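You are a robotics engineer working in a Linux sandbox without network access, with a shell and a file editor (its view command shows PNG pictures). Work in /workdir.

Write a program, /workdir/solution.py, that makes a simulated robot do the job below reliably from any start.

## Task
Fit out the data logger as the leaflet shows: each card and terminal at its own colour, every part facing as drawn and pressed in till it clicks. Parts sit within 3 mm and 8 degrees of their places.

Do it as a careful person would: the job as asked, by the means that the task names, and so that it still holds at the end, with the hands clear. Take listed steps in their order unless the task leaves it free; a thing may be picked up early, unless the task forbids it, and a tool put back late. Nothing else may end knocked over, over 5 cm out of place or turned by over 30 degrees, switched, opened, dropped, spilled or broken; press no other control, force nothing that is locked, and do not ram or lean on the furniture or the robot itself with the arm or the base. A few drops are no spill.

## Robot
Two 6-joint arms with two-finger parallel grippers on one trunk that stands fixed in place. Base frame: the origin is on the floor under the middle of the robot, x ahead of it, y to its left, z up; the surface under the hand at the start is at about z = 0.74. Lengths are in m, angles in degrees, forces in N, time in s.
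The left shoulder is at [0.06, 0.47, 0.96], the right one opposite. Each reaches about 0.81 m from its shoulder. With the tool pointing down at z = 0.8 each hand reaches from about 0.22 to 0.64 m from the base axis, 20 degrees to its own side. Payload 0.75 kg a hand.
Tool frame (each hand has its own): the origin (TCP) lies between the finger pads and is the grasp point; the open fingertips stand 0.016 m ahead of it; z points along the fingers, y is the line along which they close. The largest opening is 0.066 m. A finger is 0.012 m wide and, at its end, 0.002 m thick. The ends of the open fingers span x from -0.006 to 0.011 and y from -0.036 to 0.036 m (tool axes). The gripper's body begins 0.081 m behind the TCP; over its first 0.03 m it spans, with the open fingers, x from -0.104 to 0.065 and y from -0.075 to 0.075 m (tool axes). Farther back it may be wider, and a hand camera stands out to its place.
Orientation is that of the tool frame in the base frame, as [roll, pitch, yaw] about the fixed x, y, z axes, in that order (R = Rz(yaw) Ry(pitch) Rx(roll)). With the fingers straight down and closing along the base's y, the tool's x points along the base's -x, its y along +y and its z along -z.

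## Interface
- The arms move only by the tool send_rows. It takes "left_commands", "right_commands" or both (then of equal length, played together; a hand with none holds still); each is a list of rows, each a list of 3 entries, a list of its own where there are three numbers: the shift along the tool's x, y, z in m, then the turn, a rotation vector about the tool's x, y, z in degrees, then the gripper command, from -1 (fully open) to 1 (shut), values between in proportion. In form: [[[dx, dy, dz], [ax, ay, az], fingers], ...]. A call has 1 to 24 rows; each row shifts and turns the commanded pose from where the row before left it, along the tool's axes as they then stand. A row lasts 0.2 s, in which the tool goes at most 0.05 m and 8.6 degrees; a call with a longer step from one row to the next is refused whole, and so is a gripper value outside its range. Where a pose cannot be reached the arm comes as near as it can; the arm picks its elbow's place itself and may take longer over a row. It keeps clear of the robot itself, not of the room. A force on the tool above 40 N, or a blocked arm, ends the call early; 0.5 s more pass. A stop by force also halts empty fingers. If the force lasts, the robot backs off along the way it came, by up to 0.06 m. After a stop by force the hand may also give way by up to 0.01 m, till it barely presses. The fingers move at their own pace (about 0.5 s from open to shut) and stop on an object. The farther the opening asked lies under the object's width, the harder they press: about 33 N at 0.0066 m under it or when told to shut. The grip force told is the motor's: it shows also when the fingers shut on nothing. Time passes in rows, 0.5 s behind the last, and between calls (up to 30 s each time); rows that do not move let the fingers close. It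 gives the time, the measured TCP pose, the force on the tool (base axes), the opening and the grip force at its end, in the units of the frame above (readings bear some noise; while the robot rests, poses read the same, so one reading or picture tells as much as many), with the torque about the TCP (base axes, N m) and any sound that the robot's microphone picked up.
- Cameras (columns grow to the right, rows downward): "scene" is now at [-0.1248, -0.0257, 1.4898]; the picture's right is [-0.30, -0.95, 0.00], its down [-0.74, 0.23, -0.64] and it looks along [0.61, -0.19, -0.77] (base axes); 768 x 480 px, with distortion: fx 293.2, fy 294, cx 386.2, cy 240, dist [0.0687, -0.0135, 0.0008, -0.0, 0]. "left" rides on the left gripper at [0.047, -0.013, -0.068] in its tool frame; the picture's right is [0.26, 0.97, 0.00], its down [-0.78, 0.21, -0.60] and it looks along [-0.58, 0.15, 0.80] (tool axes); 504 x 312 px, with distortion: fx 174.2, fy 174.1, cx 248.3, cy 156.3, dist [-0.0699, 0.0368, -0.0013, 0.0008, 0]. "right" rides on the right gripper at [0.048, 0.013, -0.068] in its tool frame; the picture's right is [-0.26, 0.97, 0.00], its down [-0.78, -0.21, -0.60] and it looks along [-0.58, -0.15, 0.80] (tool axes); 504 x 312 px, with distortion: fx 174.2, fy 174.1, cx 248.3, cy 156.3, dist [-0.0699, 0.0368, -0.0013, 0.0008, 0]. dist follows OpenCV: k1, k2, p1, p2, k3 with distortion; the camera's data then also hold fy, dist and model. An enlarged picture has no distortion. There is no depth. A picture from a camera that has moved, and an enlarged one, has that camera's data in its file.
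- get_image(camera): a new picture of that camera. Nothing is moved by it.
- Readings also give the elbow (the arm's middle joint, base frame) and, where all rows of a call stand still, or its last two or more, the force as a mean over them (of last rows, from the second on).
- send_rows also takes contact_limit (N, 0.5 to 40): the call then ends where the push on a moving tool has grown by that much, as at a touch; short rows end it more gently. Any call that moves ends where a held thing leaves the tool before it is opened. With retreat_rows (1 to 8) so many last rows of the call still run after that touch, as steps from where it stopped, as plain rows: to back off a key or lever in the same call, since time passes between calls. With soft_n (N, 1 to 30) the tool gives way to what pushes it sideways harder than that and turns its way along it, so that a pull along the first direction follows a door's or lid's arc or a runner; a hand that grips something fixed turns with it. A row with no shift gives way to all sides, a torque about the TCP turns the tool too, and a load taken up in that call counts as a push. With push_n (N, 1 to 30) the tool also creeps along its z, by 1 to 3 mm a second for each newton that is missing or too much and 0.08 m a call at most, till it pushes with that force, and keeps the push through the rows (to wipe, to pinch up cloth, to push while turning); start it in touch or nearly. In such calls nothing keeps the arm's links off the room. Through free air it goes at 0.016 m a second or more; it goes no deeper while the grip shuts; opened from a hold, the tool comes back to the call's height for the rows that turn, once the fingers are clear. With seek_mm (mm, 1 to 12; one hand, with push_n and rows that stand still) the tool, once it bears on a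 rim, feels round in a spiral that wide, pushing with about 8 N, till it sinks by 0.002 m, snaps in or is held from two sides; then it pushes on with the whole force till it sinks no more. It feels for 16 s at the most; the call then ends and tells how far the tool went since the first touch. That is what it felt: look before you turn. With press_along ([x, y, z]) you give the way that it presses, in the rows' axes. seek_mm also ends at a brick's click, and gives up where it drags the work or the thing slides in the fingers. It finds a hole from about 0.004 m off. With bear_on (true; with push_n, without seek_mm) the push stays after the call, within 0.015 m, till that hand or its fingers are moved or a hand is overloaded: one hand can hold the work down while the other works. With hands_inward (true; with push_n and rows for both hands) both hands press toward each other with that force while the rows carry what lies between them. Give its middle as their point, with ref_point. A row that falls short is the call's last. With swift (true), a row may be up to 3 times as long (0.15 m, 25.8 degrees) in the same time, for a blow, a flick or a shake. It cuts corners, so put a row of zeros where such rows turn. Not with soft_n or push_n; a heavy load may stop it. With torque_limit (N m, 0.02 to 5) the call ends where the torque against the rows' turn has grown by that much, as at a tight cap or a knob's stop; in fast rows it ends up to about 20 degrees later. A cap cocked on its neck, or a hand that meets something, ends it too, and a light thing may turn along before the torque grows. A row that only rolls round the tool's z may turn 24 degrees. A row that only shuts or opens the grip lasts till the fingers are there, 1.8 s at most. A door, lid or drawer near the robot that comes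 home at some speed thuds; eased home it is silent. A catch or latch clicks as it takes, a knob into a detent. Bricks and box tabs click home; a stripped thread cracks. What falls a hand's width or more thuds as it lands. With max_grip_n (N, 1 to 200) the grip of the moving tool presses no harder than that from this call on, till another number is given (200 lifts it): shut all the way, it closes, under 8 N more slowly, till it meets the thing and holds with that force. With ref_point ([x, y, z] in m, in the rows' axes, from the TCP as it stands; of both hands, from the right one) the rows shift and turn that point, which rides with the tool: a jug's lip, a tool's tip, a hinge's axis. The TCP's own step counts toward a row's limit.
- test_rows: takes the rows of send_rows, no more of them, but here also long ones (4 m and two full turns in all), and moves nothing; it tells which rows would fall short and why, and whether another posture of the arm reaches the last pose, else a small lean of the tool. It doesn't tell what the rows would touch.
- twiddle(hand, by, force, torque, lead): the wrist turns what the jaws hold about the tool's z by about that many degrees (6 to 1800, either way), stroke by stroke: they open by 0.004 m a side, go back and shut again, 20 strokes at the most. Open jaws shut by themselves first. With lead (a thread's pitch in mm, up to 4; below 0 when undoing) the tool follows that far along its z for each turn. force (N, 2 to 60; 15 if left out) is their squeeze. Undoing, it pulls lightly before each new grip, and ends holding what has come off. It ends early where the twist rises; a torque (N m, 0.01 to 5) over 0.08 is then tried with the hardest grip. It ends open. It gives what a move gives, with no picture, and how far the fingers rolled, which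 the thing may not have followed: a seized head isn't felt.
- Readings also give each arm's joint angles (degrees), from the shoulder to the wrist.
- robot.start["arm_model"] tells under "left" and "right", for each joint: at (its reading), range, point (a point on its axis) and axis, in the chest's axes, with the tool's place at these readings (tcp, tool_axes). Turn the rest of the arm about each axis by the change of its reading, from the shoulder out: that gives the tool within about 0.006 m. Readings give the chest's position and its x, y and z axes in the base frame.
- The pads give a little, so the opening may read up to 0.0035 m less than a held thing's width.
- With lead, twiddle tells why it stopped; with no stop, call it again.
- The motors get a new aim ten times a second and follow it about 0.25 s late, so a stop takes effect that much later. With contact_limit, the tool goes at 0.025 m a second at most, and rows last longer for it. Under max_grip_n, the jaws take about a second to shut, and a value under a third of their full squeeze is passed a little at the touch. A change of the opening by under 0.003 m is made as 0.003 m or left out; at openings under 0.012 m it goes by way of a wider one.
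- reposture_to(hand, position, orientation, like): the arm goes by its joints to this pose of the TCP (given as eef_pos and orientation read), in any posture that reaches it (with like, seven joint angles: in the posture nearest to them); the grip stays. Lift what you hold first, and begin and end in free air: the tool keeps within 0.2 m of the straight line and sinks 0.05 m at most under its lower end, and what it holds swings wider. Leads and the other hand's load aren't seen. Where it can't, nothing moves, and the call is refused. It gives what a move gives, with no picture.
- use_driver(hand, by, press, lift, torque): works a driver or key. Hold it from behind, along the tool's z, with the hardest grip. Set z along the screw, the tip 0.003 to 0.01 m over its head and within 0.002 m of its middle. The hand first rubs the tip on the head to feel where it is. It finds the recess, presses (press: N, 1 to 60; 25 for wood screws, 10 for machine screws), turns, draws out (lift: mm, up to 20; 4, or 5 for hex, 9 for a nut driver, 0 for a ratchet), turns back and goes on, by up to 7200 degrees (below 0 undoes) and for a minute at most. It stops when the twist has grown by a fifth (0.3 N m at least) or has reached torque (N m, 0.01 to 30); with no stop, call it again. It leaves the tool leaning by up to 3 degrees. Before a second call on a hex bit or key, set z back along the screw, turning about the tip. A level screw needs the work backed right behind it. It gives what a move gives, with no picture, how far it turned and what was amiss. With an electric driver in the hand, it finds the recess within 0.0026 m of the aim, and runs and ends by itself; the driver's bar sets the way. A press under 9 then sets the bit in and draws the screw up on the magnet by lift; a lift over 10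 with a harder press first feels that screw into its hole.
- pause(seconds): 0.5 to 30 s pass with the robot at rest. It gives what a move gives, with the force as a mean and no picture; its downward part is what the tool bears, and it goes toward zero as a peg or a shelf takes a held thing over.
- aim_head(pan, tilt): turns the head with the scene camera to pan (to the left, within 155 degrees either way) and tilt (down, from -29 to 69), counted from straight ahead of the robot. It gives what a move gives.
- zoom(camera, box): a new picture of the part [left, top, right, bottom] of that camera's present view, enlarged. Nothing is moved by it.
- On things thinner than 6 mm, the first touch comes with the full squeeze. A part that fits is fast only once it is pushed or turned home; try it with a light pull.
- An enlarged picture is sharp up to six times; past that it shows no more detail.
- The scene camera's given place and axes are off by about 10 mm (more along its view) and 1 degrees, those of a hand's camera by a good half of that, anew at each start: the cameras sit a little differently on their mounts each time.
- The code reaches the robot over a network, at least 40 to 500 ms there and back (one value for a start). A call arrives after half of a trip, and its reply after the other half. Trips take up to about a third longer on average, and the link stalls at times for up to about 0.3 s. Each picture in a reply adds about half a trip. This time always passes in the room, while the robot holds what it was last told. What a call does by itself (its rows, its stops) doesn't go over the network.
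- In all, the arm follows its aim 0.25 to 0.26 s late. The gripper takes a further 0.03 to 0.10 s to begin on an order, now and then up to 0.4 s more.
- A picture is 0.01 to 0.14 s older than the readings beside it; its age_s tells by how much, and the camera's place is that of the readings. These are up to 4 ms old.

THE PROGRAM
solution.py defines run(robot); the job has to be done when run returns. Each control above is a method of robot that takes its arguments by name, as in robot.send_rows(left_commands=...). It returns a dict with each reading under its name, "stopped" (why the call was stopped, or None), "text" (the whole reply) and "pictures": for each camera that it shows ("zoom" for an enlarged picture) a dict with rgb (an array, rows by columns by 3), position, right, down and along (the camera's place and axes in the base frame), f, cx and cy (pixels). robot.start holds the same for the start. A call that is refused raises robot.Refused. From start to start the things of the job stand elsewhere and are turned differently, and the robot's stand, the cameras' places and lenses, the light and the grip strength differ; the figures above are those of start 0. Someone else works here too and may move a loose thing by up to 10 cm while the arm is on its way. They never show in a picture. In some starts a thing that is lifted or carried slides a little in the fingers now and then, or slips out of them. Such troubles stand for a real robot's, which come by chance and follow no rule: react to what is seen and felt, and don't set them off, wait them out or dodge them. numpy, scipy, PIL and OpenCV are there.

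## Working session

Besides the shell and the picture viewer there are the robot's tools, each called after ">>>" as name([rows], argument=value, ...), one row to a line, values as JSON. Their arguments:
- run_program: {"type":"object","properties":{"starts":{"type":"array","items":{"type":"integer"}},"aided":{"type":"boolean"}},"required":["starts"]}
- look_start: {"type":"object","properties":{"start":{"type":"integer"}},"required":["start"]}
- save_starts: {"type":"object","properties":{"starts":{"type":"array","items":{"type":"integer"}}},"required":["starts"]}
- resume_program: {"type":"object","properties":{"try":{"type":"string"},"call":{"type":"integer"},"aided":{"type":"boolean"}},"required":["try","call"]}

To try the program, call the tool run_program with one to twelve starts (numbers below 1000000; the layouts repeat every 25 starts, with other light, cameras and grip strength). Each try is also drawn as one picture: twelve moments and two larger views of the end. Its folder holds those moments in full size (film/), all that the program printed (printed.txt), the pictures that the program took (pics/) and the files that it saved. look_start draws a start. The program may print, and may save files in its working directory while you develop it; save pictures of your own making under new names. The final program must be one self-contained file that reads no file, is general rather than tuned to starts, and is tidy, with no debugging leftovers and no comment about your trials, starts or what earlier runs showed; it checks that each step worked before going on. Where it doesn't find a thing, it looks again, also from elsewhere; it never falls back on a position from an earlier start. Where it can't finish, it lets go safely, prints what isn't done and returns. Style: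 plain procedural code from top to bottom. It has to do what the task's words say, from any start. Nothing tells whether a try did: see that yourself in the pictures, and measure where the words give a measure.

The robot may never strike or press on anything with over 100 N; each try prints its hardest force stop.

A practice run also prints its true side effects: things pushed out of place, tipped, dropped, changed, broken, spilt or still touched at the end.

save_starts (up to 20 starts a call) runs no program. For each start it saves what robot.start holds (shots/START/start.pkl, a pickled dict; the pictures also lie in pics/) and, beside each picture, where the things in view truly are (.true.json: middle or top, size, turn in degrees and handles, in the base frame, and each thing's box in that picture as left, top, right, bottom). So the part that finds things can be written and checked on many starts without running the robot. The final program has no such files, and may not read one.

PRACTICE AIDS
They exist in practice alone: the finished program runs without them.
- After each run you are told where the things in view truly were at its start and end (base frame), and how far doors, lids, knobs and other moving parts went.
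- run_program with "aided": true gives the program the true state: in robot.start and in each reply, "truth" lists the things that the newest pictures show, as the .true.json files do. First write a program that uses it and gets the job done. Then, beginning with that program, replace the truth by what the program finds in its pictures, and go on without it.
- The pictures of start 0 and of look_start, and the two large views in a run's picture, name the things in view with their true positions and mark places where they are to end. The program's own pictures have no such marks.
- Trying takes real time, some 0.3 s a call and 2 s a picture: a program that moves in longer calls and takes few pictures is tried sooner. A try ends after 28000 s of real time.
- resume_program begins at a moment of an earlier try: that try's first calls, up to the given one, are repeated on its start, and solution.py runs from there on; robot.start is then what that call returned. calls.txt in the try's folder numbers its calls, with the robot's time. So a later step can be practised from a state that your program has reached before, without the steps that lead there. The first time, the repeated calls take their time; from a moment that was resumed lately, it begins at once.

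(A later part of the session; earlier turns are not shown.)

```bash
cd /workdir && sed -n 1561,1902p solution.py
```

```text
            break
        best, rival = part['T'], part['rival']
        same_top = best[:3, 2] @ rival[:3, 2] > 0.7
        hand = vantage(robot, middle_of(part), [-T[:3, 0] if same_top else T[:3, 2] for T in (best, rival)])
        if hand is None:
            break
        seen = see_loose(robot, hand, part)
        park(robot, hand)
        if seen is None:
            return False
    return True


def holding(hand):
    arm = ARMS[hand]
    return arm['held'] is not None and arm['width'] > arm['held_width'] - 3


def clearest_opening(hand, part, tool, opening):
    """The opening with which the fingers hide least of the part from their camera; the given one if that will do."""
    eye, points = apply(tool, ARMS[hand]['mount'][:3, 3]), apply(part['T'], part['corners'])
    widths = np.array([opening, 66, 0])
    hiding = np.array([hidden(points, eye, moved(finger_shapes(width), tool)).mean() for width in widths])
    cramped = room(height_maps(), hand, joints_for(hand, np.array([tool] * 3)), widths)[0] < 8
    return widths[(hiding + [0, 0.25, 0.25] + cramped * [0, 1, 1]).argmin()]


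def pick(robot, hand, part, grip, skew):
    """Takes the part and lifts it clear. Tells whether that worked."""
    arm, G, width = ARMS[hand], part['grips'][grip], part['widths'][grip]
    planned, opening = part['T'], width + spare_for(skew) + 1
    over = shift(z=40) @ skewed(planned @ G, skew)
    set_fingers(robot, hand, clearest_opening(hand, part, over, opening))
    if not travel(robot, hand, over):
        return False
    T = see_loose(robot, hand, part)
    if T is None or apart(T, planned) > 12:
        return False
    tool = skewed(T @ G, skew)
    if joints_for(hand, shift(z=16) @ tool)[2] < 29:
        return False
    set_fingers(robot, hand, opening)
    sink(robot, hand, shift(z=16) @ tool, [TIP], 9)
    left = sink(robot, hand, tool, [TIP], 4)
    if abs(skew[1]) > 10:
        set_fingers(robot, hand, width + (opening - width) / 2)
        left = sink(robot, hand, shift(z=-2.5) @ tool, [TIP], 2) - 2.5
    if left > 4 or not -4 < set_fingers(robot, hand, 0) - width < 2 + norm(skew) / 5:
        set_fingers(robot, hand, opening)
        glide(robot, hand, 40)
        return False
    miss = inv(tool_now(hand)) @ tool
    hold = shift(*apply(miss, TIP) * [1, 0, 1]) @ spin(1, turn_of(miss)[1]) @ shift(*-TIP) @ inv(G)
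    arm.update(held=part, held_width=min(arm['width'], width), hold=hold)
    if part['lodged'] and not slide(robot, hand, part['depth'] + 3, 12, PADS, 0.7):
        seat = seat_of(part, planned)  # a part that is fast in its home has clicked, even if unheard
        WORLD['clicks'] += is_home(part, seat) and planned[2, 3] < seat[2, 3] + 2.5
        return False
    glide(robot, hand, 15 if part['lodged'] else 30)
    part.update(T=None, lodged=False)
    if holding(hand):
        see_held(robot, hand)
    return holding(hand)


def aim_for(hand, place, height=0.0):
    """The tool's pose that puts the held part that high over the place; and the part's foot, in the tool's frame."""
    hold, corners = ARMS[hand]['hold'], ARMS[hand]['held']['corners']
    heights = apply(place, corners)[:, 2]
    return shift(z=height) @ place @ inv(hold), apply(hold, corners[heights < heights.min() + 6])


def check_hold(robot, hand, place):
    """Looks at the held part and its place. Gives how far aside of it the part's foot is, and its corners' heights."""
    take_bearings(robot, hand, place[:3, 3], ARMS[hand]['held'])
    see_held(robot, hand)
    T, foot = aim_for(hand, place)
    return gap_to(hand, T, foot)[0], (apply(tool_now(hand), foot) - apply(T, foot))[:, 2]


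def set_down(robot, hand, place):
    """Stands the held part on the table. Tells whether it bears on it."""
    check_hold(robot, hand, place)
    sink(robot, hand, *aim_for(hand, place, 12), 8)
    left = sink(robot, hand, *aim_for(hand, place, -14), 2.5)
    relax(robot, hand)
    return left < 26


def slant_to(part, T, point):
    """How far aside a push from the point must go for each mm down, to aim at the part's catch and set it upright."""
    way = apply(T, part['catch']) - point
    tilt = T[:2, 2] * np.sign(T[2, 2])
    return np.clip(way[:2] / -way[2] - 6 * tilt, -0.6, 0.6) * (part['name'] in SLOTS)


def withdraw(robot, hand, place, rim):
    """Draws the held part up out of the place, whose rim is that high. Tells whether it came free."""
    relax(robot, hand)
    way = rim + 3 - gap_to(hand, *aim_for(hand, place))[1]
    if way > 1 and not slide(robot, hand, way, 12, PADS, 0.7):
        return False
    glide(robot, hand, 10)
    return True


def insert(robot, hand, place, home):
    """Leads the held part into the place, and presses it in if that is its home. Tells whether it stands in it.

    After landing on the rim it aims a little aside, first along the camera's sight, where that judges worst. A card
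    is aimed a little to its handle's side, since a push on its far corner would swing it in the fingers. The
    retainer's far end is wiggled over its pin."""
    arm, part = ARMS[hand], ARMS[hand]['held']
    rim, inner = (part['depth'], 0.6 * part['depth']) if home else (19, 3)
    clicks, presses, swings, wiggle = WORLD['clicks'], 0, 0, 1.5 * (part is RETAINER)
    sight = unit(tool_now(hand)[:3, :3] @ (TIP - arm['mount'][:3, 3]) * [1, 1, 0])
    asides = np.r_[[np.zeros(3)], apply(spin(2, [0, 180, 90, 270]), 1.2 * sight)]
    if part['name'] in SLOTS:
        asides = asides / 2 - 0.7 * place[:3, 0]
    for _ in range(16):
        blocked = bearing(hand)
        if blocked or gap_to(hand, *aim_for(hand, place))[1] < rim:
            relax(robot, hand)  # a click would not be heard while pictures are taken
        if not holding(hand) or WORLD['clicks'] > clicks:
            break
        off, heights = check_hold(robot, hand, place)
        clear, outside = 0 if blocked else heights.min() - rim, heights > inner + rim / 4
        if clear > 0 and joints_for(hand, aim_for(hand, place, rim)[0])[2] < 29:
            break
        if clear > 13 or clear > 5 and off > 4:
            sink(robot, hand, *aim_for(hand, place, rim + 9), 7)
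        elif clear > 2:
            sink(robot, hand, *aim_for(hand, shift(*asides[0]) @ place, rim + 2), 2.5)
            feel(robot, hand, *aim_for(hand, shift(*asides[0]) @ place, inner), wiggle)
        elif off > 3.5 + rim / 12 or (outside.all() if wiggle else outside.any()):
            asides, swings = np.roll(asides, -1, 0), 0
            if not withdraw(robot, hand, place, rim):
                return True
        elif outside.any() and swings < 2:
            swings += 1
            for _ in range(3):
                steer(robot, hand, *aim_for(hand, place, heights.min()), wiggle + swings / 2)
        else:
            high = sink(robot, hand, *aim_for(hand, place @ spin(1, 0.5 * (part['name'] in SLOTS))), 2.5)
            pads = apply(tool_now(hand), PADS)
            if not home or WORLD['clicks'] > clicks:
                relax(robot, hand)
                return True
            slide(robot, hand, -high - 8, 22 + 4 * presses, PADS, 0.4, slant_to(part, place, pads))
            presses += 1 if norm((apply(place, part['catch']) - pads)[:2]) < 38 else 3
            if WORLD['clicks'] > clicks or presses > 2 or not slide(robot, hand, 9, 12, PADS, 0.7):
                return True
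    if WORLD['clicks'] == clicks and holding(hand):
        withdraw(robot, hand, place, rim)
    return WORLD['clicks'] > clicks


def put(robot, hand, place):
    """Takes the held part to the place, to stay there. Tells whether it rests there."""
    part = ARMS[hand]['held']
    seat = seat_of(part, place)
    if not holding(hand) or not travel(robot, hand, aim_for(hand, place, 28 + part['depth'] * (seat is not None))[0]):
        return False
    if seat is None:
        return set_down(robot, hand, place)
    return insert(robot, hand, seat, is_home(part, seat))


def lower(robot, hand):
    """Lowers the held part till it bears on whatever is under it."""
    sink(robot, hand, shift(z=-190) @ tool_now(hand), [TIP], 4)
    relax(robot, hand)


def let_go(robot, hand):
    """Opens the fingers a little and takes them up and off the part."""
    arm, part = ARMS[hand], ARMS[hand]['held']
    part.update(T=None, votes=[])
    if holding(hand):
        T = tool_now(hand) @ arm['hold']
        part.update(T=T, lodged=seat_of(part, T) is not None, votes=[(T, min(part['margin'], 8))])
    arm['held'] = None
    set_fingers(robot, hand, arm['width'] + 10)
    glide(robot, hand, 35)


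def move(robot, part, shunned, early=False):
    """Takes the part one move nearer to its home. Tells whether there is a way."""
    step = plan(part, shunned, early)
    if step is None:
        return False
    hand, grip, skew, place = step
    origin = part['T']
    if not pick(robot, hand, part, grip, skew):
        shunned.append((hand, grip))
    elif not put(robot, hand, place) and holding(hand):
        shunned.append((hand, grip))
        if not put(robot, hand, spare_place(hand, origin)):
            lower(robot, hand)
    if ARMS[hand]['held']:
        let_go(robot, hand)
    park(robot, hand)
    return True


def drag(robot, bar):
    """Drags the bar with a fingertip, if no grip reaches it where it lies. Tells whether it set about that."""
    step, planned = plan_drag(bar), bar['T']
    if step is None:
        return False
    point, way, after, hand, T, tip = step
    set_fingers(robot, hand, 50)
    seen = see_loose(robot, hand, bar) if travel(robot, hand, shift(*point + [0, 0, 30]) @ T) else None
    if seen is not None:
        T = shift(*apply(seen @ inv(planned), point)) @ T
        set_fingers(robot, hand, 0)
        sink(robot, hand, shift(z=4) @ T, [tip], 6)
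        sink(robot, hand, shift(z=-12) @ T, [tip], 2.5)
        tow(robot, hand, way)
        glide(robot, hand, 30)
        bar['T'] = after
    park(robot, hand)
    return True


def turn_over(robot, bar):
    """Stands the bar on one end and lays it down on its other face, while it swings in the fingers."""
    step = plan_turn(bar)
    if step is None:
        return
    hand, grip, poses = step
    arm = ARMS[hand]
    if pick(robot, hand, bar, grip, SKEWS[0]):
        if put(robot, hand, poses[0]):
            path, start = apply(poses @ bar['grips'][grip], TIP), tool_now(hand)
            for point in path[1:]:
                steer(robot, hand, shift(*point - path[0]) @ start, [TIP])
            arm['hold'] = inv(tool_now(hand)) @ poses[-1]
        if holding(hand):
            lower(robot, hand)
    if arm['held']:
        let_go(robot, hand)
    park(robot, hand)


def press_home(robot, part):
    """Presses on a part that stands in its home with the tips of the shut fingers."""
    clicks = WORLD['clicks']
    for point in apply(WORLD['chassis'] @ part['homes'][0], part['presses']):
        cost, hand, T, tip = fingertips_at(height_maps(), [point + [0, 0, 12]], 0)
        T = shift(*point) @ T
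        set_fingers(robot, hand, 0)
        if np.isfinite(cost) and travel(robot, hand, shift(z=part['depth'] + 20) @ T):
            take_bearings(robot, hand, point, part)
            sink(robot, hand, shift(z=10) @ T, [tip], 6)
            high = sink(robot, hand, shift(z=-3) @ T, [tip], 2.5)
            if WORLD['clicks'] == clicks:
                slide(robot, hand, -high - 4, 30, tip, 0.25, slant_to(part, part['T'], point))
            glide(robot, hand, 30)
        park(robot, hand)
        if WORLD['clicks'] > clicks:
            return


def is_home(part, seat):
    return seat is not None and norm(WORLD['chassis'] @ np.array(part['homes']) - seat, axis=(1, 2)).min() < 1


def at_home(part):
    """Whether the part stands in its home, fully or part way."""
    seat = None if part['T'] is None else seat_of(part, part['T'])
    return is_home(part, seat) and (part is not RETAINER or apart(seat, part['T']) < 2)


def upside_down(part):
    """Whether the part, which has not clicked, is the retainer and lies right down on its posts.

    Its two faces look alike, but it clicks only one way up."""
    return part is RETAINER and at_home(part) and (middle_of(part) - middle_of(part, seat_of(part, part['T'])))[2] < 2.5


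def fit_part(robot, part):
    """Takes the part home, by as many moves as that needs, and notes whether it has clicked in."""
    clicks, shunned, presses, misses = WORLD['clicks'], [], 0, 0
    for _ in range(12):
        if not search(robot, part, misses > 1):
            return
        before = middle_of(part)
        if presses and upside_down(part):
            presses = 0
            turn_over(robot, part)
        elif at_home(part) and presses < 2:
            presses += 1
            press_home(robot, part)
        elif part is RETAINER and not part['lodged'] and drag(robot, part):
            presses = 0
        elif inspect(robot, part):
            presses = 0
            if not move(robot, part, shunned):
                if misses > 1:
                    return
                misses += 1
        if part['T'] is not None and is_home(part, seat_of(part, part['T'])) and WORLD['clicks'] > clicks:
            part.update(T=seat_of(part, part['T']), done=True)
            return
        misses = misses + 1 if part['T'] is not None and norm(middle_of(part) - before) < 3 and not presses else 0


def behind_chassis(part):
    """Whether the part lies where the fitted cards would bar the way to it."""
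    x, y, _ = (0, 0, 0) if part['T'] is None else apply(inv(WORLD['chassis']), middle_of(part))
    return x > 68 and abs(y) < 140 and not part['lodged']


def fit_all(robot):
    """Goes through the leaflet's steps in their order, and stops at one that it cannot finish."""
    ready = wake(robot)
    for part in PARTS * 3:
        if ready and behind_chassis(part) and search(robot, part, False) and behind_chassis(part):
            move(robot, part, [], early=True)
    for step in (PARTS[:4], PARTS[4:5], PARTS[5:6], PARTS[6:]):
        for part in step * 2:
            if ready and not part['done']:
                fit_part(robot, part)
        ready = all(part['done'] for part in step)


def run(robot):
    try:
        fit_all(robot)
    except robot.Refused as refusal:
        print('The robot refused a call:', refusal)
        for hand, arm in ARMS.items():
            arm['adrift'] = True
            if arm['held']:
                lower(robot, hand)
                let_go(robot, hand)
            glide(robot, hand, 60)
    for hand in SIDE:
        set_fingers(robot, hand, 66)
    left = [part['name'] for part in PARTS if not part['done']]
    print('Not done: ' + ', '.join(left) if left else 'All parts have clicked into their places.')
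```

>>> run_program(starts=[119,121,122,123,124,126,127,128,129,131,132,133])

```text
start 119: the program ran to its end; ended at 1217 s after 1022 calls; force stops 0; side effects: none; picture: runs/059_start119/film.png
truly, at the start (base frame, m): power card middle [0.543, 0.187, 0.785], turned -90.0 degrees; processor card middle [0.543, 0.267, 0.785], turned -90.0 degrees; input card middle [0.543, 0.147, 0.785], turned -90.0 degrees; memory card middle [0.543, 0.227, 0.785], turned -90.0 degrees; card retainer middle [0.555, -0.19, 0.753], turned 71.0 degrees; radio module middle [0.406, 0.13, 0.757], turned 180.0 degrees; two way terminal middle [0.502, -0.2, 0.754], turned 130.0 degrees; three way terminal middle [0.428, -0.168, 0.754], turned 41.0 degrees; four way terminal middle [0.425, -0.241, 0.754], turned -144.0 degrees; logger chassis middle [0.543, 0.005, 0.793], turned -90.0 degrees; logger assembly jig middle [0.535, 0.005, 0.755], turned -90.0 degrees
truly, at the end (base frame, m): power card middle [0.564, 0.066, 0.807], turned -90.0 degrees; processor card middle [0.564, 0.038, 0.807], turned -90.0 degrees; input card middle [0.564, 0.01, 0.807], turned -90.0 degrees; memory card middle [0.564, -0.019, 0.807], turned -90.0 degrees; card retainer middle [0.588, 0.024, 0.836], turned 90.0 degrees; radio module middle [0.572, -0.072, 0.795], turned -90.0 degrees; two way terminal middle [0.494, 0.066, 0.782], turned -90.0 degrees; three way terminal middle [0.494, 0.022, 0.782], turned -90.0 degrees; four way terminal middle [0.494, -0.03, 0.782], turned -90.0 degrees; red work t-shirt middle [0.527, -0.462, 0.784], its own corners (two of the hem, then the upper outer ends) [[0.433, -0.47, 0.743], [0.537, -0.444, 0.742], [0.446,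 -0.587, 0.752], [0.459, -0.403, 0.741]], the middle of its top edge [0.636, -0.494, 0.744], 12% lying open
All parts have clicked into their places.

start 121: the program ran to its end; ended at 2418 s after 1265 calls; force stops 0; side effects: none; picture: runs/059_start121/film.png
truly, at the start (base frame, m): power card middle [0.543, 0.187, 0.785], turned -90.0 degrees; processor card middle [0.543, 0.267, 0.785], turned -90.0 degrees; input card middle [0.543, 0.147, 0.785], turned -90.0 degrees; memory card middle [0.543, 0.227, 0.785], turned -90.0 degrees; card retainer middle [0.598, -0.186, 0.753], turned 77.0 degrees; radio module middle [0.627, -0.303, 0.758], turned -90.0 degrees; two way terminal middle [0.337, -0.169, 0.746], turned 172.0 degrees; three way terminal middle [0.418, -0.098, 0.754], turned -142.0 degrees; four way terminal middle [0.342, -0.258, 0.746], turned -122.0 degrees; logger chassis middle [0.543, 0.005, 0.793], turned -90.0 degrees; logger assembly jig middle [0.535, 0.005, 0.755], turned -90.0 degrees; red work t-shirt middle [0.527, -0.462, 0.784], its own corners (two of the hem, then the upper outer ends) [[0.433, -0.47, 0.743], [0.537, -0.444, 0.742], [0.446, -0.587, 0.752], [0.459, -0.403, 0.741]], the middle of its top edge [0.636, -0.494, 0.744], 12% lying open
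truly, at the end (base frame, m): power card middle [0.563, 0.066, 0.807], turned -90.0 degrees; processor card middle [0.563, 0.039, 0.808], turned -90.0 degrees; input card middle [0.563, 0.011, 0.807], turned -90.0 degrees; memory card middle [0.563, -0.017, 0.807], turned -90.0 degrees; card retainer middle [0.587, 0.025, 0.836], turned 90.0 degrees; radio module middle [0.628, -0.307, 0.757], turned -90.0 degrees; two way terminal middle [0.337, -0.169, 0.746], turned 172.0 degrees; three way terminal middle [0.419, -0.098, 0.754], turned -142.0 degrees; four way terminal middle [0.342, -0.258, 0.746], turned -122.0 degrees; red work t-shirt middle [0.527, -0.462, 0.784], its own corners (two of the hem, then the upper outer ends) [[0.433, -0.47, 0.743], [0.537, -0.444, 0.742], [0.446, -0.587, 0.752], [0.459, -0.403, 0.741]], the middle of its top edge [0.636, -0.494, 0.744], 12% lying open
Not done: card retainer, radio module, two way terminal, three way terminal, four way terminal

start 122: the program ran to its end; ended at 1563 s after 1030 calls; force stops 0; side effects: none; picture: runs/059_start122/film.png
truly, at the start (base frame, m): power card middle [0.543, 0.187, 0.785], turned -90.0 degrees; processor card middle [0.543, 0.267, 0.785], turned -90.0 degrees; input card middle [0.543, 0.147, 0.785], turned -90.0 degrees; memory card middle [0.543, 0.227, 0.785], turned -90.0 degrees; card retainer middle [0.557, -0.222, 0.753], turned -117.0 degrees; radio module middle [0.66, -0.1, 0.76], turned -75.0 degrees; two way terminal middle [0.451, -0.17, 0.754], turned -170.0 degrees; three way terminal middle [0.417, -0.126, 0.754], turned 35.0 degrees; four way terminal middle [0.422, -0.291, 0.754], turned -101.0 degrees; red work t-shirt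 middle [0.527, -0.462, 0.784], its own corners (two of the hem, then the upper outer ends) [[0.433, -0.47, 0.743], [0.537, -0.444, 0.742], [0.446, -0.587, 0.752], [0.459, -0.403, 0.741]], the middle of its top edge [0.636, -0.494, 0.744], 12% lying open; logger chassis middle [0.543, 0.005, 0.793], turned -90.0 degrees; logger assembly jig middle [0.535, 0.005, 0.755], turned -90.0 degrees
truly, at the end (base frame, m): power card middle [0.564, 0.066, 0.807], turned -90.0 degrees; processor card middle [0.564, 0.038, 0.807], turned -90.0 degrees; input card middle [0.564, 0.01, 0.807], turned -90.0 degrees; memory card middle [0.564, -0.018, 0.807], turned -90.0 degrees; card retainer middle [0.588, 0.024, 0.836], turned -90.0 degrees; radio module middle [0.572, -0.072, 0.795], turned -90.0 degrees; two way terminal middle [0.494, 0.066, 0.782], turned -90.0 degrees; three way terminal middle [0.494, 0.022, 0.782], turned -89.0 degrees; four way terminal middle [0.494, -0.03, 0.782], turned -90.0 degrees; red work t-shirt middle [0.527, -0.462, 0.784], its own corners (two of the hem, then the upper outer ends) [[0.433, -0.47, 0.743], [0.537, -0.444, 0.742], [0.446, -0.587, 0.752], [0.459, -0.403, 0.741]], the middle of its top edge [0.636, -0.494, 0.744], 12% lying open
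All parts have clicked into their places.

start 123: the program ran to its end; ended at 1477 s after 1042 calls; force stops 0; side effects: none; picture: runs/059_start123/film.png
truly, at the start (base frame, m): power card middle [0.543, 0.187, 0.785], turned -90.0 degrees; processor card middle [0.543, 0.267, 0.785], turned -90.0 degrees; input card middle [0.543, 0.147, 0.785], turned -90.0 degrees; memory card middle [0.543, 0.227, 0.785], turned -90.0 degrees; card retainer middle [0.618, -0.268, 0.753], turned -65.0 degrees; radio module middle [0.446, 0.135, 0.76], turned 174.0 degrees; two way terminal middle [0.449, -0.212, 0.754], turned -57.0 degrees; three way terminal middle [0.416, -0.128, 0.754], turned -33.0 degrees; four way terminal middle [0.495, -0.274, 0.754], turned 16.0 degrees; logger chassis middle [0.543, 0.005, 0.793], turned -90.0 degrees; logger assembly jig middle [0.535, 0.005, 0.755], turned -90.0 degrees; red work t-shirt middle [0.527, -0.462, 0.784], its own corners (two of the hem, then the upper outer ends) [[0.433, -0.47, 0.743], [0.537, -0.444, 0.742], [0.446, -0.587, 0.752], [0.459, -0.403, 0.741]], the middle of its top edge [0.636, -0.494, 0.744], 12% lying open; data logger leaflet middle [0.814, 0.066, 0.873], turned -85.0 degrees
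truly, at the end (base frame, m): power card middle [0.565, 0.065, 0.808], turned -90.0 degrees; processor card middle [0.565, 0.037, 0.807], turned -90.0 degrees; input card middle [0.565, 0.01, 0.808], turned -90.0 degrees; memory card middle [0.565, -0.018, 0.808], turned -90.0 degrees; card retainer middle [0.589, 0.024, 0.836], turned 90.0 degrees; radio module middle [0.572, -0.072, 0.795], turned -90.0 degrees; two way terminal middle [0.495, 0.066, 0.782], turned -90.0 degrees; three way terminal middle [0.495, 0.022, 0.782], turned -90.0 degrees; four way terminal middle [0.494, -0.03, 0.782], turned -90.0 degrees; red work t-shirt middle [0.527, -0.462, 0.784], its own corners (two of the hem, then the upper outer ends) [[0.433, -0.47, 0.743], [0.537, -0.444, 0.742], [0.446, -0.587, 0.752], [0.459, -0.403, 0.741]], the middle of its top edge [0.636, -0.494, 0.744], 12% lying open
All parts have clicked into their places.

start 124: the program ran to its end; ended at 1481 s after 1222 calls; force stops 0; side effects: none; picture: runs/059_start124/film.png
truly, at the start (base frame, m): power card middle [0.543, 0.137, 0.785], turned -90.0 degrees; processor card middle [0.543, 0.217, 0.785], turned -90.0 degrees; input card middle [0.543, 0.097, 0.785], turned -90.0 degrees; memory card middle [0.543, 0.177, 0.785], turned -90.0 degrees; card retainer middle [0.638, -0.298, 0.753], turned -96.0 degrees; radio module middle [0.566, -0.27, 0.76], turned 164.0 degrees; two way terminal middle [0.417, -0.241, 0.754], turned 99.0 degrees; three way terminal middle [0.432, -0.159, 0.754], turned 173.0 degrees; four way terminal middle [0.448, -0.327, 0.754], turned -123.0 degrees; logger chassis middle [0.543, -0.045, 0.793], turned -90.0 degrees; logger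 assembly jig middle [0.535, -0.045, 0.755], turned -90.0 degrees; red work t-shirt middle [0.527, -0.512, 0.784], its own corners (two of the hem, then the upper outer ends) [[0.434, -0.52, 0.743], [0.537, -0.494, 0.742], [0.446, -0.637, 0.752], [0.459, -0.453, 0.741]], the middle of its top edge [0.636, -0.543, 0.744], 12% lying open
truly, at the end (base frame, m): power card middle [0.564, 0.018, 0.807], turned -90.0 degrees; processor card middle [0.564, -0.01, 0.807], turned -90.0 degrees; input card middle [0.564, -0.038, 0.807], turned -90.0 degrees; memory card middle [0.564, -0.067, 0.807], turned -90.0 degrees; card retainer middle [0.588, -0.024, 0.836], turned 90.0 degrees; radio module middle [0.572, -0.12, 0.795], turned -90.0 degrees; two way terminal middle [0.494, 0.018, 0.782], turned -90.0 degrees; three way terminal middle [0.494, -0.026, 0.782], turned -90.0 degrees; four way terminal middle [0.494, -0.078, 0.782], turned -90.0 degrees; red work t-shirt middle [0.527, -0.512, 0.784], its own corners (two of the hem, then the upper outer ends) [[0.434, -0.52, 0.743], [0.537, -0.494, 0.742], [0.446, -0.637, 0.752], [0.459, -0.453, 0.741]], the middle of its top edge [0.636, -0.543, 0.744], 12% lying open
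All parts have clicked into their places.

start 126: the program ran to its end; ended at 1215 s after 978 calls; force stops 0; side effects: none; picture: runs/059_start126/film.png
truly, at the start (base frame, m): power card middle [0.543, 0.187, 0.785], turned -90.0 degrees; processor card middle [0.543, 0.267, 0.785], turned -90.0 degrees; input card middle [0.543, 0.147, 0.785], turned -90.0 degrees; memory card middle [0.543, 0.227, 0.785], turned -90.0 degrees; card retainer middle [0.652, -0.186, 0.753], turned -77.0 degrees; radio module middle [0.645, -0.318, 0.752], turned -79.0 degrees; two way terminal middle [0.435, -0.209, 0.754], turned -17.0 degrees; three way terminal middle [0.455, -0.064, 0.754], turned -84.0 degrees; four way terminal middle [0.438, -0.272, 0.754], turned 99.0 degrees; logger chassis middle [0.543, 0.005, 0.793], turned -90.0 degrees; logger assembly jig middle [0.535, 0.005, 0.755], turned -90.0 degrees; red work t-shirt middle [0.527, -0.462, 0.784], its own corners (two of the hem, then the upper outer ends) [[0.434, -0.47, 0.743], [0.537, -0.444, 0.742], [0.446, -0.587, 0.752], [0.459, -0.403, 0.741]], the middle of its top edge [0.636, -0.493, 0.744], 12% lying open
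truly, at the end (base frame, m): power card middle [0.564, 0.067, 0.807], turned -90.0 degrees; processor card middle [0.564, 0.038, 0.807], turned -90.0 degrees; input card middle [0.564, 0.01, 0.807], turned -90.0 degrees; memory card middle [0.564, -0.018, 0.808], turned -90.0 degrees; card retainer middle [0.588, 0.024, 0.836], turned -90.0 degrees; radio module middle [0.572, -0.072, 0.795], turned -90.0 degrees; two way terminal middle [0.494, 0.066, 0.782], turned -90.0 degrees; three way terminal middle [0.494, 0.022, 0.782], turned -90.0 degrees; four way terminal middle [0.494, -0.03, 0.782], turned -90.0 degrees; red work t-shirt middle [0.527, -0.462, 0.784], its own corners (two of the hem, then the upper outer ends) [[0.434, -0.47, 0.743], [0.537, -0.444, 0.742], [0.446, -0.587, 0.752], [0.459, -0.403, 0.741]], the middle of its top edge [0.636, -0.493, 0.744], 12% lying open
All parts have clicked into their places.

start 127: the program ran to its end; ended at 1258 s after 1039 calls; force stops 0; side effects: none; picture: runs/059_start127/film.png
truly, at the start (base frame, m): power card middle [0.543, 0.187, 0.785], turned -90.0 degrees; processor card middle [0.543, 0.267, 0.785], turned -90.0 degrees; input card middle [0.543, 0.147, 0.785], turned -90.0 degrees; memory card middle [0.543, 0.227, 0.785], turned -90.0 degrees; card retainer middle [0.643, -0.235, 0.753], turned 178.0 degrees; radio module middle [0.435, 0.116, 0.76], turned -34.0 degrees; two way terminal middle [0.456, -0.119, 0.754], turned -101.0 degrees; three way terminal middle [0.421, -0.092, 0.754], turned 76.0 degrees; four way terminal middle [0.458, -0.236, 0.754], turned -72.0 degrees; logger chassis middle [0.543, 0.005, 0.793], turned -90.0 degrees; logger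 assembly jig middle [0.535, 0.005, 0.755], turned -90.0 degrees; red work t-shirt middle [0.527, -0.462, 0.784], its own corners (two of the hem, then the upper outer ends) [[0.434, -0.47, 0.743], [0.537, -0.444, 0.742], [0.446, -0.587, 0.752], [0.459, -0.403, 0.741]], the middle of its top edge [0.636, -0.493, 0.744], 12% lying open; data logger leaflet middle [0.799, 0.067, 0.873], turned -98.0 degrees
truly, at the end (base frame, m): power card middle [0.564, 0.066, 0.807], turned -90.0 degrees; processor card middle [0.564, 0.038, 0.807], turned -90.0 degrees; input card middle [0.564, 0.01, 0.808], turned -90.0 degrees; memory card middle [0.564, -0.018, 0.808], turned -90.0 degrees; card retainer middle [0.588, 0.025, 0.836], turned -90.0 degrees; radio module middle [0.572, -0.071, 0.795], turned -90.0 degrees; two way terminal middle [0.494, 0.067, 0.782], turned -90.0 degrees; three way terminal middle [0.494, 0.023, 0.782], turned -90.0 degrees; four way terminal middle [0.494, -0.029, 0.782], turned -90.0 degrees; red work t-shirt middle [0.527, -0.462, 0.784], its own corners (two of the hem, then the upper outer ends) [[0.434, -0.47, 0.743], [0.537, -0.444, 0.742], [0.446, -0.587, 0.752], [0.459, -0.403, 0.741]], the middle of its top edge [0.636, -0.493, 0.744], 12% lying open
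All parts have clicked into their places.

start 128: the program ran to its end; ended at 984 s after 731 calls; force stops 0; side effects: none; picture: runs/059_start128/film.png
truly, at the start (base frame, m): power card middle [0.543, 0.137, 0.785], turned -90.0 degrees; processor card middle [0.543, 0.217, 0.785], turned -90.0 degrees; input card middle [0.543, 0.097, 0.785], turned -90.0 degrees; memory card middle [0.543, 0.177, 0.785], turned -90.0 degrees; card retainer middle [0.597, -0.302, 0.753], turned -153.0 degrees; radio module middle [0.683, -0.072, 0.764], turned 4.0 degrees; two way terminal middle [0.453, -0.251, 0.754], turned 16.0 degrees; three way terminal middle [0.423, -0.215, 0.754], turned -102.0 degrees; four way terminal middle [0.43, -0.334, 0.754], turned -45.0 degrees; logger chassis middle [0.543, -0.045, 0.793], turned -90.0 degrees; logger assembly jig middle [0.535, -0.045, 0.755], turned -90.0 degrees; red work t-shirt middle [0.527, -0.512, 0.784], its own corners (two of the hem, then the upper outer ends) [[0.434, -0.52, 0.743], [0.537, -0.494, 0.742], [0.446, -0.637, 0.752], [0.459, -0.453, 0.741]], the middle of its top edge [0.636, -0.543, 0.744], 12% lying open
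truly, at the end (base frame, m): power card middle [0.564, 0.017, 0.807], turned -90.0 degrees; processor card middle [0.564, -0.01, 0.807], turned -91.0 degrees; input card middle [0.564, -0.038, 0.807], turned -90.0 degrees; memory card middle [0.564, -0.066, 0.807], turned -90.0 degrees; card retainer middle [0.588, -0.025, 0.836], turned -90.0 degrees; radio module middle [0.684, -0.059, 0.764], turned 3.0 degrees; two way terminal middle [0.453, -0.251, 0.754], turned 16.0 degrees; three way terminal middle [0.423, -0.215, 0.754], turned -102.0 degrees; four way terminal middle [0.431, -0.334, 0.754], turned -45.0 degrees; red work t-shirt middle [0.527, -0.512, 0.784], its own corners (two of the hem, then the upper outer ends) [[0.434, -0.52, 0.743], [0.537, -0.494, 0.742], [0.446, -0.637, 0.752], [0.459, -0.453, 0.741]], the middle of its top edge [0.636, -0.543, 0.744], 12% lying open
Not done: radio module, two way terminal, three way terminal, four way terminal

start 129: the program ran to its end; ended at 2486 s after 1496 calls; force stops 0; side effects: none; picture: runs/059_start129/film.png
truly, at the start (base frame, m): power card middle [0.543, 0.187, 0.785], turned -90.0 degrees; processor card middle [0.543, 0.267, 0.785], turned -90.0 degrees; input card middle [0.543, 0.147, 0.785], turned -90.0 degrees; memory card middle [0.543, 0.227, 0.785], turned -90.0 degrees; card retainer middle [0.595, -0.227, 0.753], turned -38.0 degrees; radio module middle [0.392, 0.098, 0.764], turned 160.0 degrees; two way terminal middle [0.448, -0.211, 0.754], turned -112.0 degrees; three way terminal middle [0.418, -0.129, 0.754], turned 56.0 degrees; four way terminal middle [0.431, -0.265, 0.754], turned -175.0 degrees; logger chassis middle [0.543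, 0.005, 0.793], turned -90.0 degrees; logger assembly jig middle [0.535, 0.005, 0.755], turned -90.0 degrees; red work t-shirt middle [0.527, -0.462, 0.784], its own corners (two of the hem, then the upper outer ends) [[0.433, -0.47, 0.743], [0.537, -0.444, 0.742], [0.446, -0.587, 0.752], [0.459, -0.403, 0.741]], the middle of its top edge [0.636, -0.494, 0.744], 12% lying open
truly, at the end (base frame, m): power card middle [0.566, 0.066, 0.807], turned -90.0 degrees; processor card middle [0.566, 0.037, 0.807], turned -90.0 degrees; input card middle [0.566, 0.01, 0.808], turned -90.0 degrees; memory card middle [0.566, -0.019, 0.807], turned -90.0 degrees; card retainer middle [0.59, 0.024, 0.836], turned 90.0 degrees; radio module middle [0.574, -0.072, 0.795], turned -90.0 degrees; two way terminal middle [0.496, 0.066, 0.782], turned -90.0 degrees; three way terminal middle [0.496, 0.022, 0.782], turned -90.0 degrees; four way terminal middle [0.496, -0.03, 0.782], turned -90.0 degrees; red work t-shirt middle [0.527, -0.462, 0.784], its own corners (two of the hem, then the upper outer ends) [[0.433, -0.47, 0.743], [0.537, -0.444, 0.742], [0.446, -0.587, 0.752], [0.459, -0.403, 0.741]], the middle of its top edge [0.636, -0.494, 0.744], 12% lying open
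All parts have clicked into their places.

start 131: the program ran to its end; ended at 1286 s after 993 calls; force stops 0; side effects: none; picture: runs/059_start131/film.png
truly, at the start (base frame, m): power card middle [0.543, 0.187, 0.785], turned -90.0 degrees; processor card middle [0.543, 0.267, 0.785], turned -90.0 degrees; input card middle [0.543, 0.147, 0.785], turned -90.0 degrees; memory card middle [0.543, 0.227, 0.785], turned -90.0 degrees; card retainer middle [0.632, -0.267, 0.753], turned -12.0 degrees; radio module middle [0.416, 0.094, 0.76], turned -81.0 degrees; two way terminal middle [0.456, -0.129, 0.754], turned -94.0 degrees; three way terminal middle [0.427, -0.078, 0.754], turned 66.0 degrees; four way terminal middle [0.511, -0.242, 0.754], turned 18.0 degrees; logger chassis middle [0.543, 0.005, 0.793], turned -90.0 degrees; logger assembly jig middle [0.535, 0.005, 0.755], turned -90.0 degrees; red work t-shirt middle [0.527, -0.462, 0.784], its own corners (two of the hem, then the upper outer ends) [[0.433, -0.47, 0.743], [0.537, -0.444, 0.742], [0.446, -0.587, 0.752], [0.459, -0.403, 0.741]], the middle of its top edge [0.636, -0.494, 0.744], 12% lying open
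truly, at the end (base frame, m): power card middle [0.564, 0.066, 0.807], turned -90.0 degrees; processor card middle [0.564, 0.038, 0.808], turned -90.0 degrees; input card middle [0.564, 0.01, 0.807], turned -90.0 degrees; memory card middle [0.564, -0.018, 0.807], turned -90.0 degrees; card retainer middle [0.588, 0.024, 0.836], turned 90.0 degrees; radio module middle [0.572, -0.072, 0.795], turned -90.0 degrees; two way terminal middle [0.494, 0.066, 0.782], turned -90.0 degrees; three way terminal middle [0.494, 0.022, 0.782], turned -90.0 degrees; four way terminal middle [0.494, -0.03, 0.782], turned -90.0 degrees; red work t-shirt middle [0.527, -0.462, 0.784], its own corners (two of the hem, then the upper outer ends) [[0.433, -0.47, 0.743], [0.537, -0.444, 0.742], [0.446, -0.587, 0.752], [0.459, -0.403, 0.741]], the middle of its top edge [0.636, -0.494, 0.744], 12% lying open
All parts have clicked into their places.

start 132: the program ran to its end; ended at 1350 s after 1086 calls; force stops 0; side effects: none; picture: runs/059_start132/film.png
truly, at the start (base frame, m): power card middle [0.543, 0.087, 0.785], turned -90.0 degrees; processor card middle [0.543, 0.167, 0.785], turned -90.0 degrees; input card middle [0.543, 0.047, 0.785], turned -90.0 degrees; memory card middle [0.543, 0.127, 0.785], turned -90.0 degrees; card retainer middle [0.535, -0.362, 0.753], turned 88.0 degrees; radio module middle [0.565, -0.238, 0.76], turned 56.0 degrees; two way terminal middle [0.449, -0.347, 0.754], turned 19.0 degrees; three way terminal middle [0.505, -0.264, 0.754], turned -70.0 degrees; four way terminal middle [0.404, -0.391, 0.751], turned 68.0 degrees; red work t-shirt middle [0.527, -0.562, 0.784], its own corners (two of the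 hem, then the upper outer ends) [[0.433, -0.57, 0.743], [0.537, -0.544, 0.742], [0.446, -0.687, 0.752], [0.459, -0.503, 0.741]], the middle of its top edge [0.636, -0.594, 0.744], 12% lying open; yellow bench cloth middle [0.738, 0.595, 0.764], its own corners [[0.802, 0.623, 0.742], [0.807, 0.535, 0.761], [0.679, 0.521, 0.754], [0.803, 0.706, 0.741]], 17% lying open; logger chassis middle [0.543, -0.095, 0.793], turned -90.0 degrees; logger assembly jig middle [0.535, -0.095, 0.755], turned -90.0 degrees
truly, at the end (base frame, m): power card middle [0.564, -0.032, 0.807], turned -90.0 degrees; processor card middle [0.564, -0.059, 0.807], turned -90.0 degrees; input card middle [0.564, -0.088, 0.808], turned -89.0 degrees; memory card middle [0.564, -0.116, 0.807], turned -90.0 degrees; card retainer middle [0.588, -0.074, 0.836], turned -90.0 degrees; radio module middle [0.572, -0.17, 0.795], turned -90.0 degrees; two way terminal middle [0.494, -0.032, 0.782], turned -90.0 degrees; three way terminal middle [0.494, -0.076, 0.782], turned -90.0 degrees; four way terminal middle [0.494, -0.128, 0.782], turned -90.0 degrees; red work t-shirt middle [0.527, -0.562, 0.784], its own corners (two of the hem, then the upper outer ends) [[0.433, -0.57, 0.743], [0.537, -0.544, 0.742], [0.446, -0.687, 0.752], [0.459, -0.503, 0.741]], the middle of its top edge [0.636, -0.594, 0.744], 12% lying open
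All parts have clicked into their places.

start 133: the program ran to its end; ended at 1552 s after 1252 calls; force stops 0; side effects: none; picture: runs/059_start133/film.png
truly, at the start (base frame, m): power card middle [0.543, 0.137, 0.785], turned -90.0 degrees; processor card middle [0.543, 0.217, 0.785], turned -90.0 degrees; input card middle [0.543, 0.097, 0.785], turned -90.0 degrees; memory card middle [0.543, 0.177, 0.785], turned -90.0 degrees; card retainer middle [0.585, -0.195, 0.753], turned 164.0 degrees; radio module middle [0.67, -0.278, 0.752], turned 45.0 degrees; two way terminal middle [0.515, -0.291, 0.754], turned -13.0 degrees; three way terminal middle [0.365, -0.165, 0.746], turned -106.0 degrees; four way terminal middle [0.398, -0.309, 0.75], turned -21.0 degrees; logger chassis middle [0.543, -0.045, 0.793], turned -90.0 degrees; logger assembly jig middle [0.535, -0.045, 0.755], turned -90.0 degrees; red work t-shirt middle [0.527, -0.512, 0.784], its own corners (two of the hem, then the upper outer ends) [[0.433, -0.52, 0.743], [0.537, -0.494, 0.742], [0.446, -0.637, 0.752], [0.459, -0.453, 0.741]], the middle of its top edge [0.636, -0.544, 0.744], 12% lying open
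truly, at the end (base frame, m): power card middle [0.564, 0.016, 0.808], turned -90.0 degrees; processor card middle [0.564, -0.012, 0.807], turned -90.0 degrees; input card middle [0.564, -0.04, 0.807], turned -90.0 degrees; memory card middle [0.564, -0.068, 0.807], turned -90.0 degrees; card retainer middle [0.588, -0.025, 0.836], turned -90.0 degrees; radio module middle [0.573, -0.121, 0.795], turned -90.0 degrees; two way terminal middle [0.494, 0.017, 0.782], turned -90.0 degrees; three way terminal middle [0.494, -0.027, 0.782], turned -90.0 degrees; four way terminal middle [0.495, -0.079, 0.782], turned -90.0 degrees; red work t-shirt middle [0.527, -0.512, 0.784], its own corners (two of the hem, then the upper outer ends) [[0.433, -0.52, 0.743], [0.537, -0.494, 0.742], [0.446, -0.637, 0.752], [0.459, -0.453, 0.741]], the middle of its top edge [0.636, -0.544, 0.744], 12% lying open
All parts have clicked into their places.
```

View /workdir/runs/059_start121/film.png

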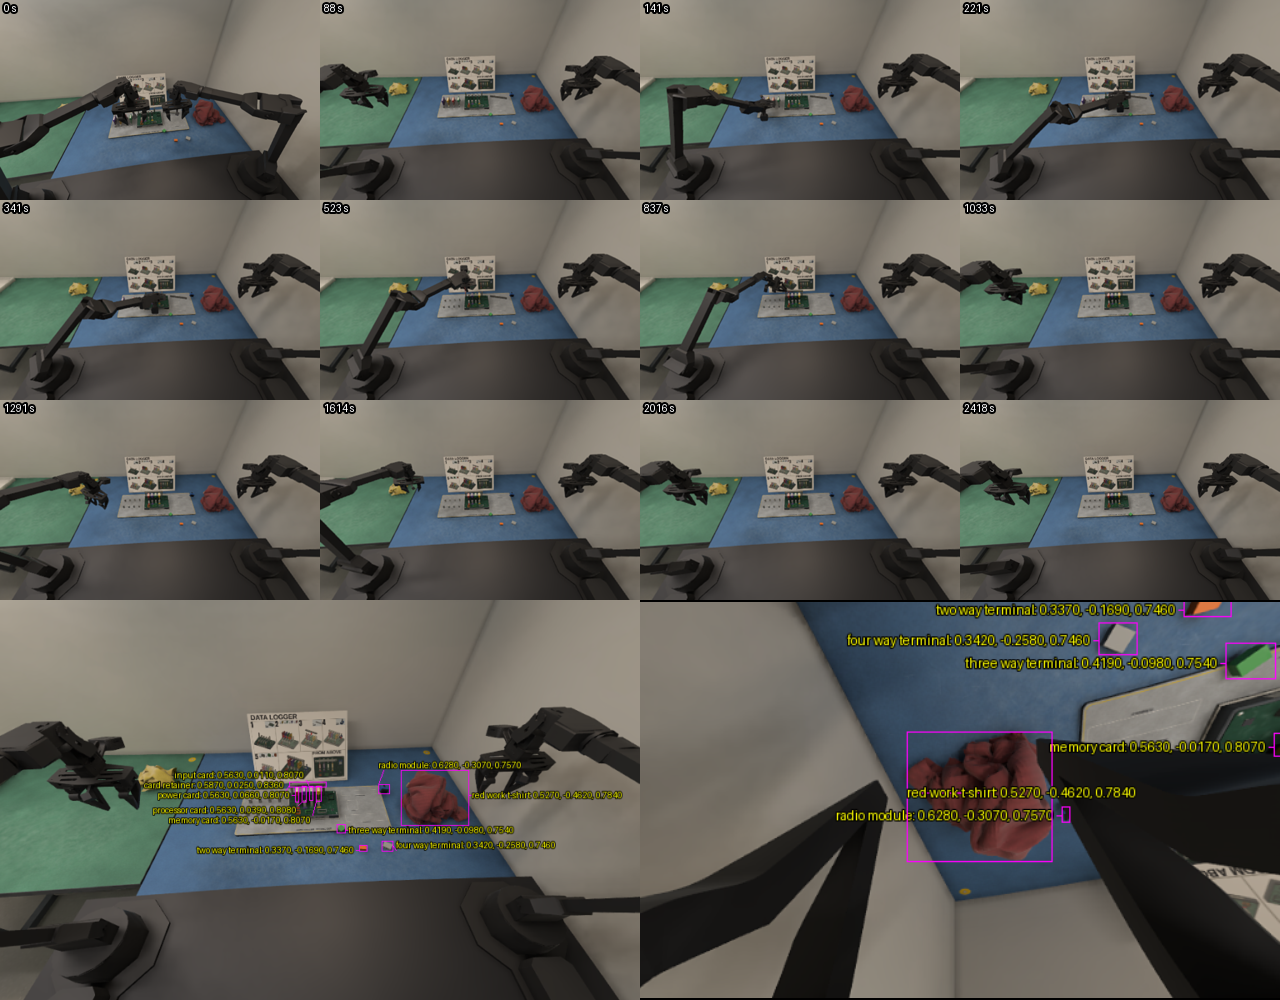

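View /workdir/runs/059_start128/film.png

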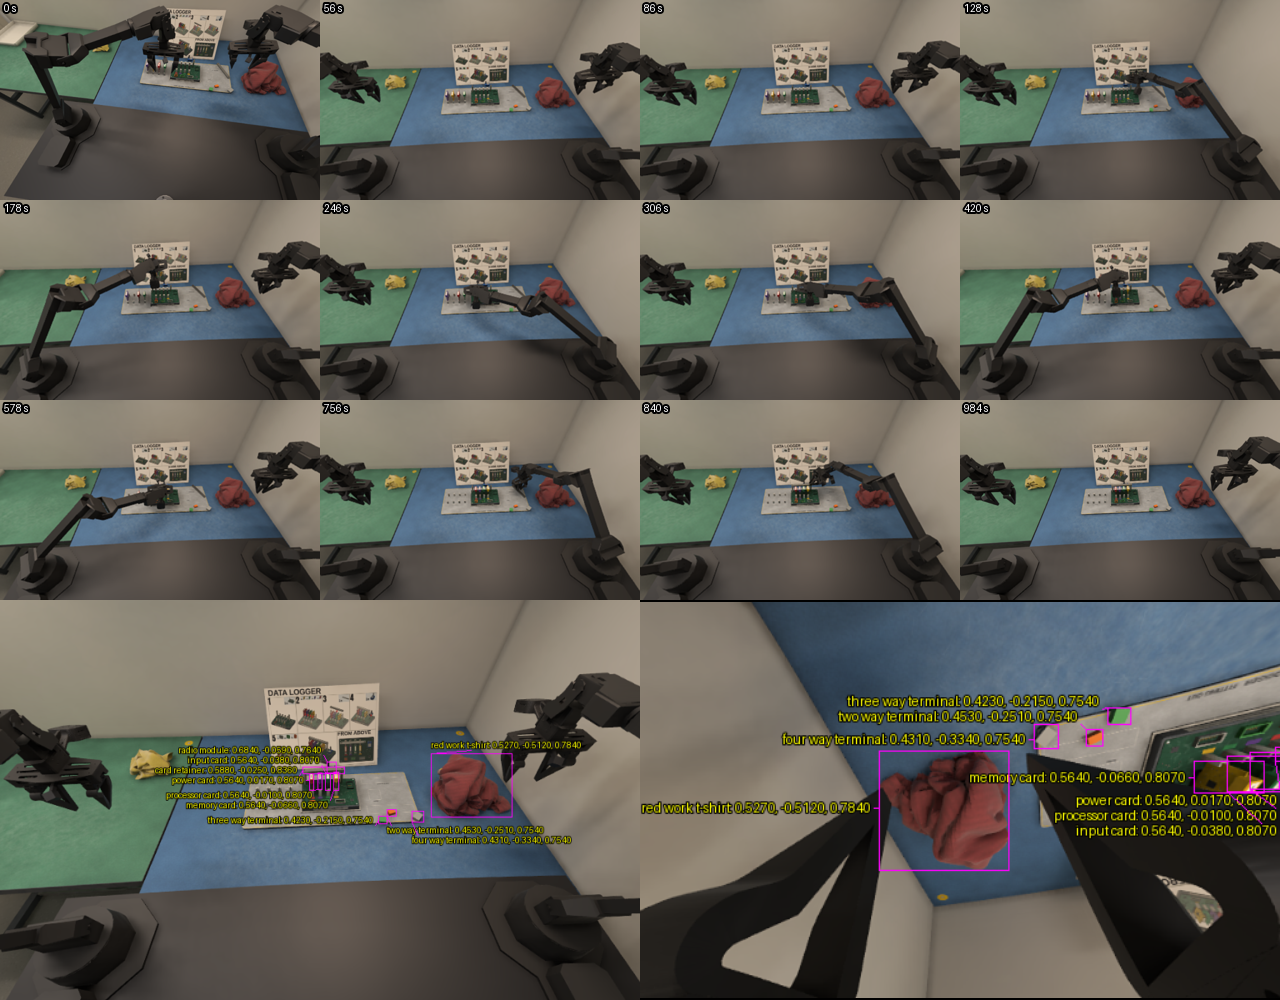

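```bash
cd /workdir; cp -r src old/src_059; ls runs/059_start121 runs/059_start121/pics | head -20; wc -l runs/059_start121/calls.txt; sed -n 1,12p runs/059_start121/calls.txt | cut -c1-250; cat src/dbg.py; cat dev/br.sh; df -h /workdir | tail -1
```

```text
runs/059_start121:
calls.txt
film
film.png
pics
printed.txt
solution.py

runs/059_start121/pics:
000_left.json
000_left.png
000_right.json
000_right.png
000_scene.json
000_scene.png
002_zoom.json
002_zoom.png
004_zoom.json
004_zoom.png
007_scene.json
1265 runs/059_start121/calls.txt
1 2.2 s reposture_to
2 2.6 s zoom
3 4.9 s reposture_to
4 5.3 s zoom
5 7.0 s aim_head
6 7.3 s get_image
7 7.8 s zoom
8 9.7 s zoom
9 10.3 s zoom
10 11.5 s zoom
11 12.1 s zoom
12 12.6 s zoom


# ---- dev hooks
import pickle, time, sys, base64
np.set_printoptions(precision=2, suppress=True, linewidth=200)
LOG = []
EXTRA = []
JOINTS = []
VERBOSE = True
VIEWS = {}
CALLS = [0]
MARKS = {}
RESUME = None
_locate = locate
_make_view = make_view
def make_view(camera, picture, T, cover=()):
    v = _make_view(camera, picture, T, cover); v['id'] = len(VIEWS); VIEWS[v['id']] = {k: picture[k] for k in ('rgb', 'f', 'cx', 'cy')}
    VIEWS[v['id']].update(rgb=cv2.imencode('.jpg', v['rgb'], [cv2.IMWRITE_JPEG_QUALITY, 93, cv2.IMWRITE_JPEG_SAMPLING_FACTOR, cv2.IMWRITE_JPEG_SAMPLING_FACTOR_444])[1], camera=camera, T=T, call=CALLS[0], width=ARMS.get(camera, {}).get('width'), mount=ARMS.get(camera, {}).get('mount'))
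    return v
def locate(shapes, T, views, spread, pivot, *a, **k):
    r = _locate(shapes, T, views, spread, pivot, *a, **k)
    f = sys._getframe(1)
    while f.f_code.co_name.startswith('<'): f = f.f_back
    LOG.append(dict(by=f.f_code.co_name, T=T, spread=spread, pivot=pivot, r=r, args=a, part=(f.f_locals.get('part') or {}).get('name'),
                    views=[dict(id=v['id'], T=v['T'], uv0=edge_points(shapes, T, v, 4)[1].astype(np.float32), uv=edge_points(shapes, r['T'], v, 3)[1].astype(np.float32)) for v in views]))
    if f.f_code.co_name != 'confirm' or LOG[-2]['by'] != 'confirm': print(' [%d]' % (len(LOG) - 1), end='')
    return r
CAP = 3500
class Capped(Exception): pass
class Counted:
    def __init__(s, robot): s.robot, s.start, s.Refused = robot, robot.start, robot.Refused
    def __getattr__(s, name):
        def call(**k):
            CALLS[0] += 1
            if CALLS[0] > CAP: raise Capped()
            return getattr(s.robot, name)(**k)
        return call
def trace(tag, hand, T, points):
    arm = ARMS[hand]
    print('    ' + tag, np.round(gap_to(hand, T, points), 1), (apply(tool_now(hand), points) - apply(T, points)).mean(0).round(1), turn_of(tool_now(hand) @ inv(T)).round(1), arm['force'], (solve_joints(hand, arm['aim']) - arm['q']).round(1))
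def checkpoint():
    lenses = {c: dict({k: v for k, v in l.items() if k != 'rgb'}, shape=l['rgb'].shape) for c, l in LENSES.items()}
    MARKS[CALLS[0]] = pickle.dumps((ARMS, WORLD, GREYS, lenses, [{k: p[k] for k in ('T', 'lodged', 'done', 'votes', 'margin', 'rival') if k in p} for p in PARTS]))
    print('-- call', CALLS[0], 'cpu', round(time.process_time()))
if 'wake' in globals():
    _wake = wake
    def wake(robot):
        if RESUME is None:
            return _wake(robot)
        CALLS[0] = RESUME[0]
        arms, world, greys, lenses, parts = pickle.loads(base64.b64decode(RESUME[1]))
        ARMS.update(arms); WORLD.update(world); GREYS.update(greys)
        LENSES.update({c: dict(l, rgb=np.zeros(l['shape'], np.uint8)) for c, l in lenses.items()})
        for p, q in zip(PARTS, parts): p.update(q)
        return True
_run = run
def run(robot):
    t = time.process_time()
    try:
        _run(Counted(robot))
    except Capped:
        print('CAPPED')
    except Exception:
        import traceback; print('CRASH', traceback.format_exc())
    finally:
        pickle.dump(dict(JOINTS=JOINTS, LOG=LOG, VIEWS=VIEWS, MARKS=MARKS, EXTRA=globals().get('EXTRA'), WORLD=WORLD, GREYS=GREYS), open('log.pkl', 'wb'))
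        print(' ' * 2500 + '.')
        print('cpu', round(time.process_time() - t), 'pictures', len(VIEWS), 'calls', CALLS[0], 'not done', [p['name'] for p in PARTS if not p['done']])
#!/bin/bash
cut -c1-150 /workdir/runs/$1/printed.txt | grep -vE '^ *(\[[0-9]+\])? +(sink|feel|slide)|travel|bearings|  held|glid|misfit|chassis alone|scores|twins|^ *\.?$|tips'
/dev/vda        252G   14G   68G  17% /
```

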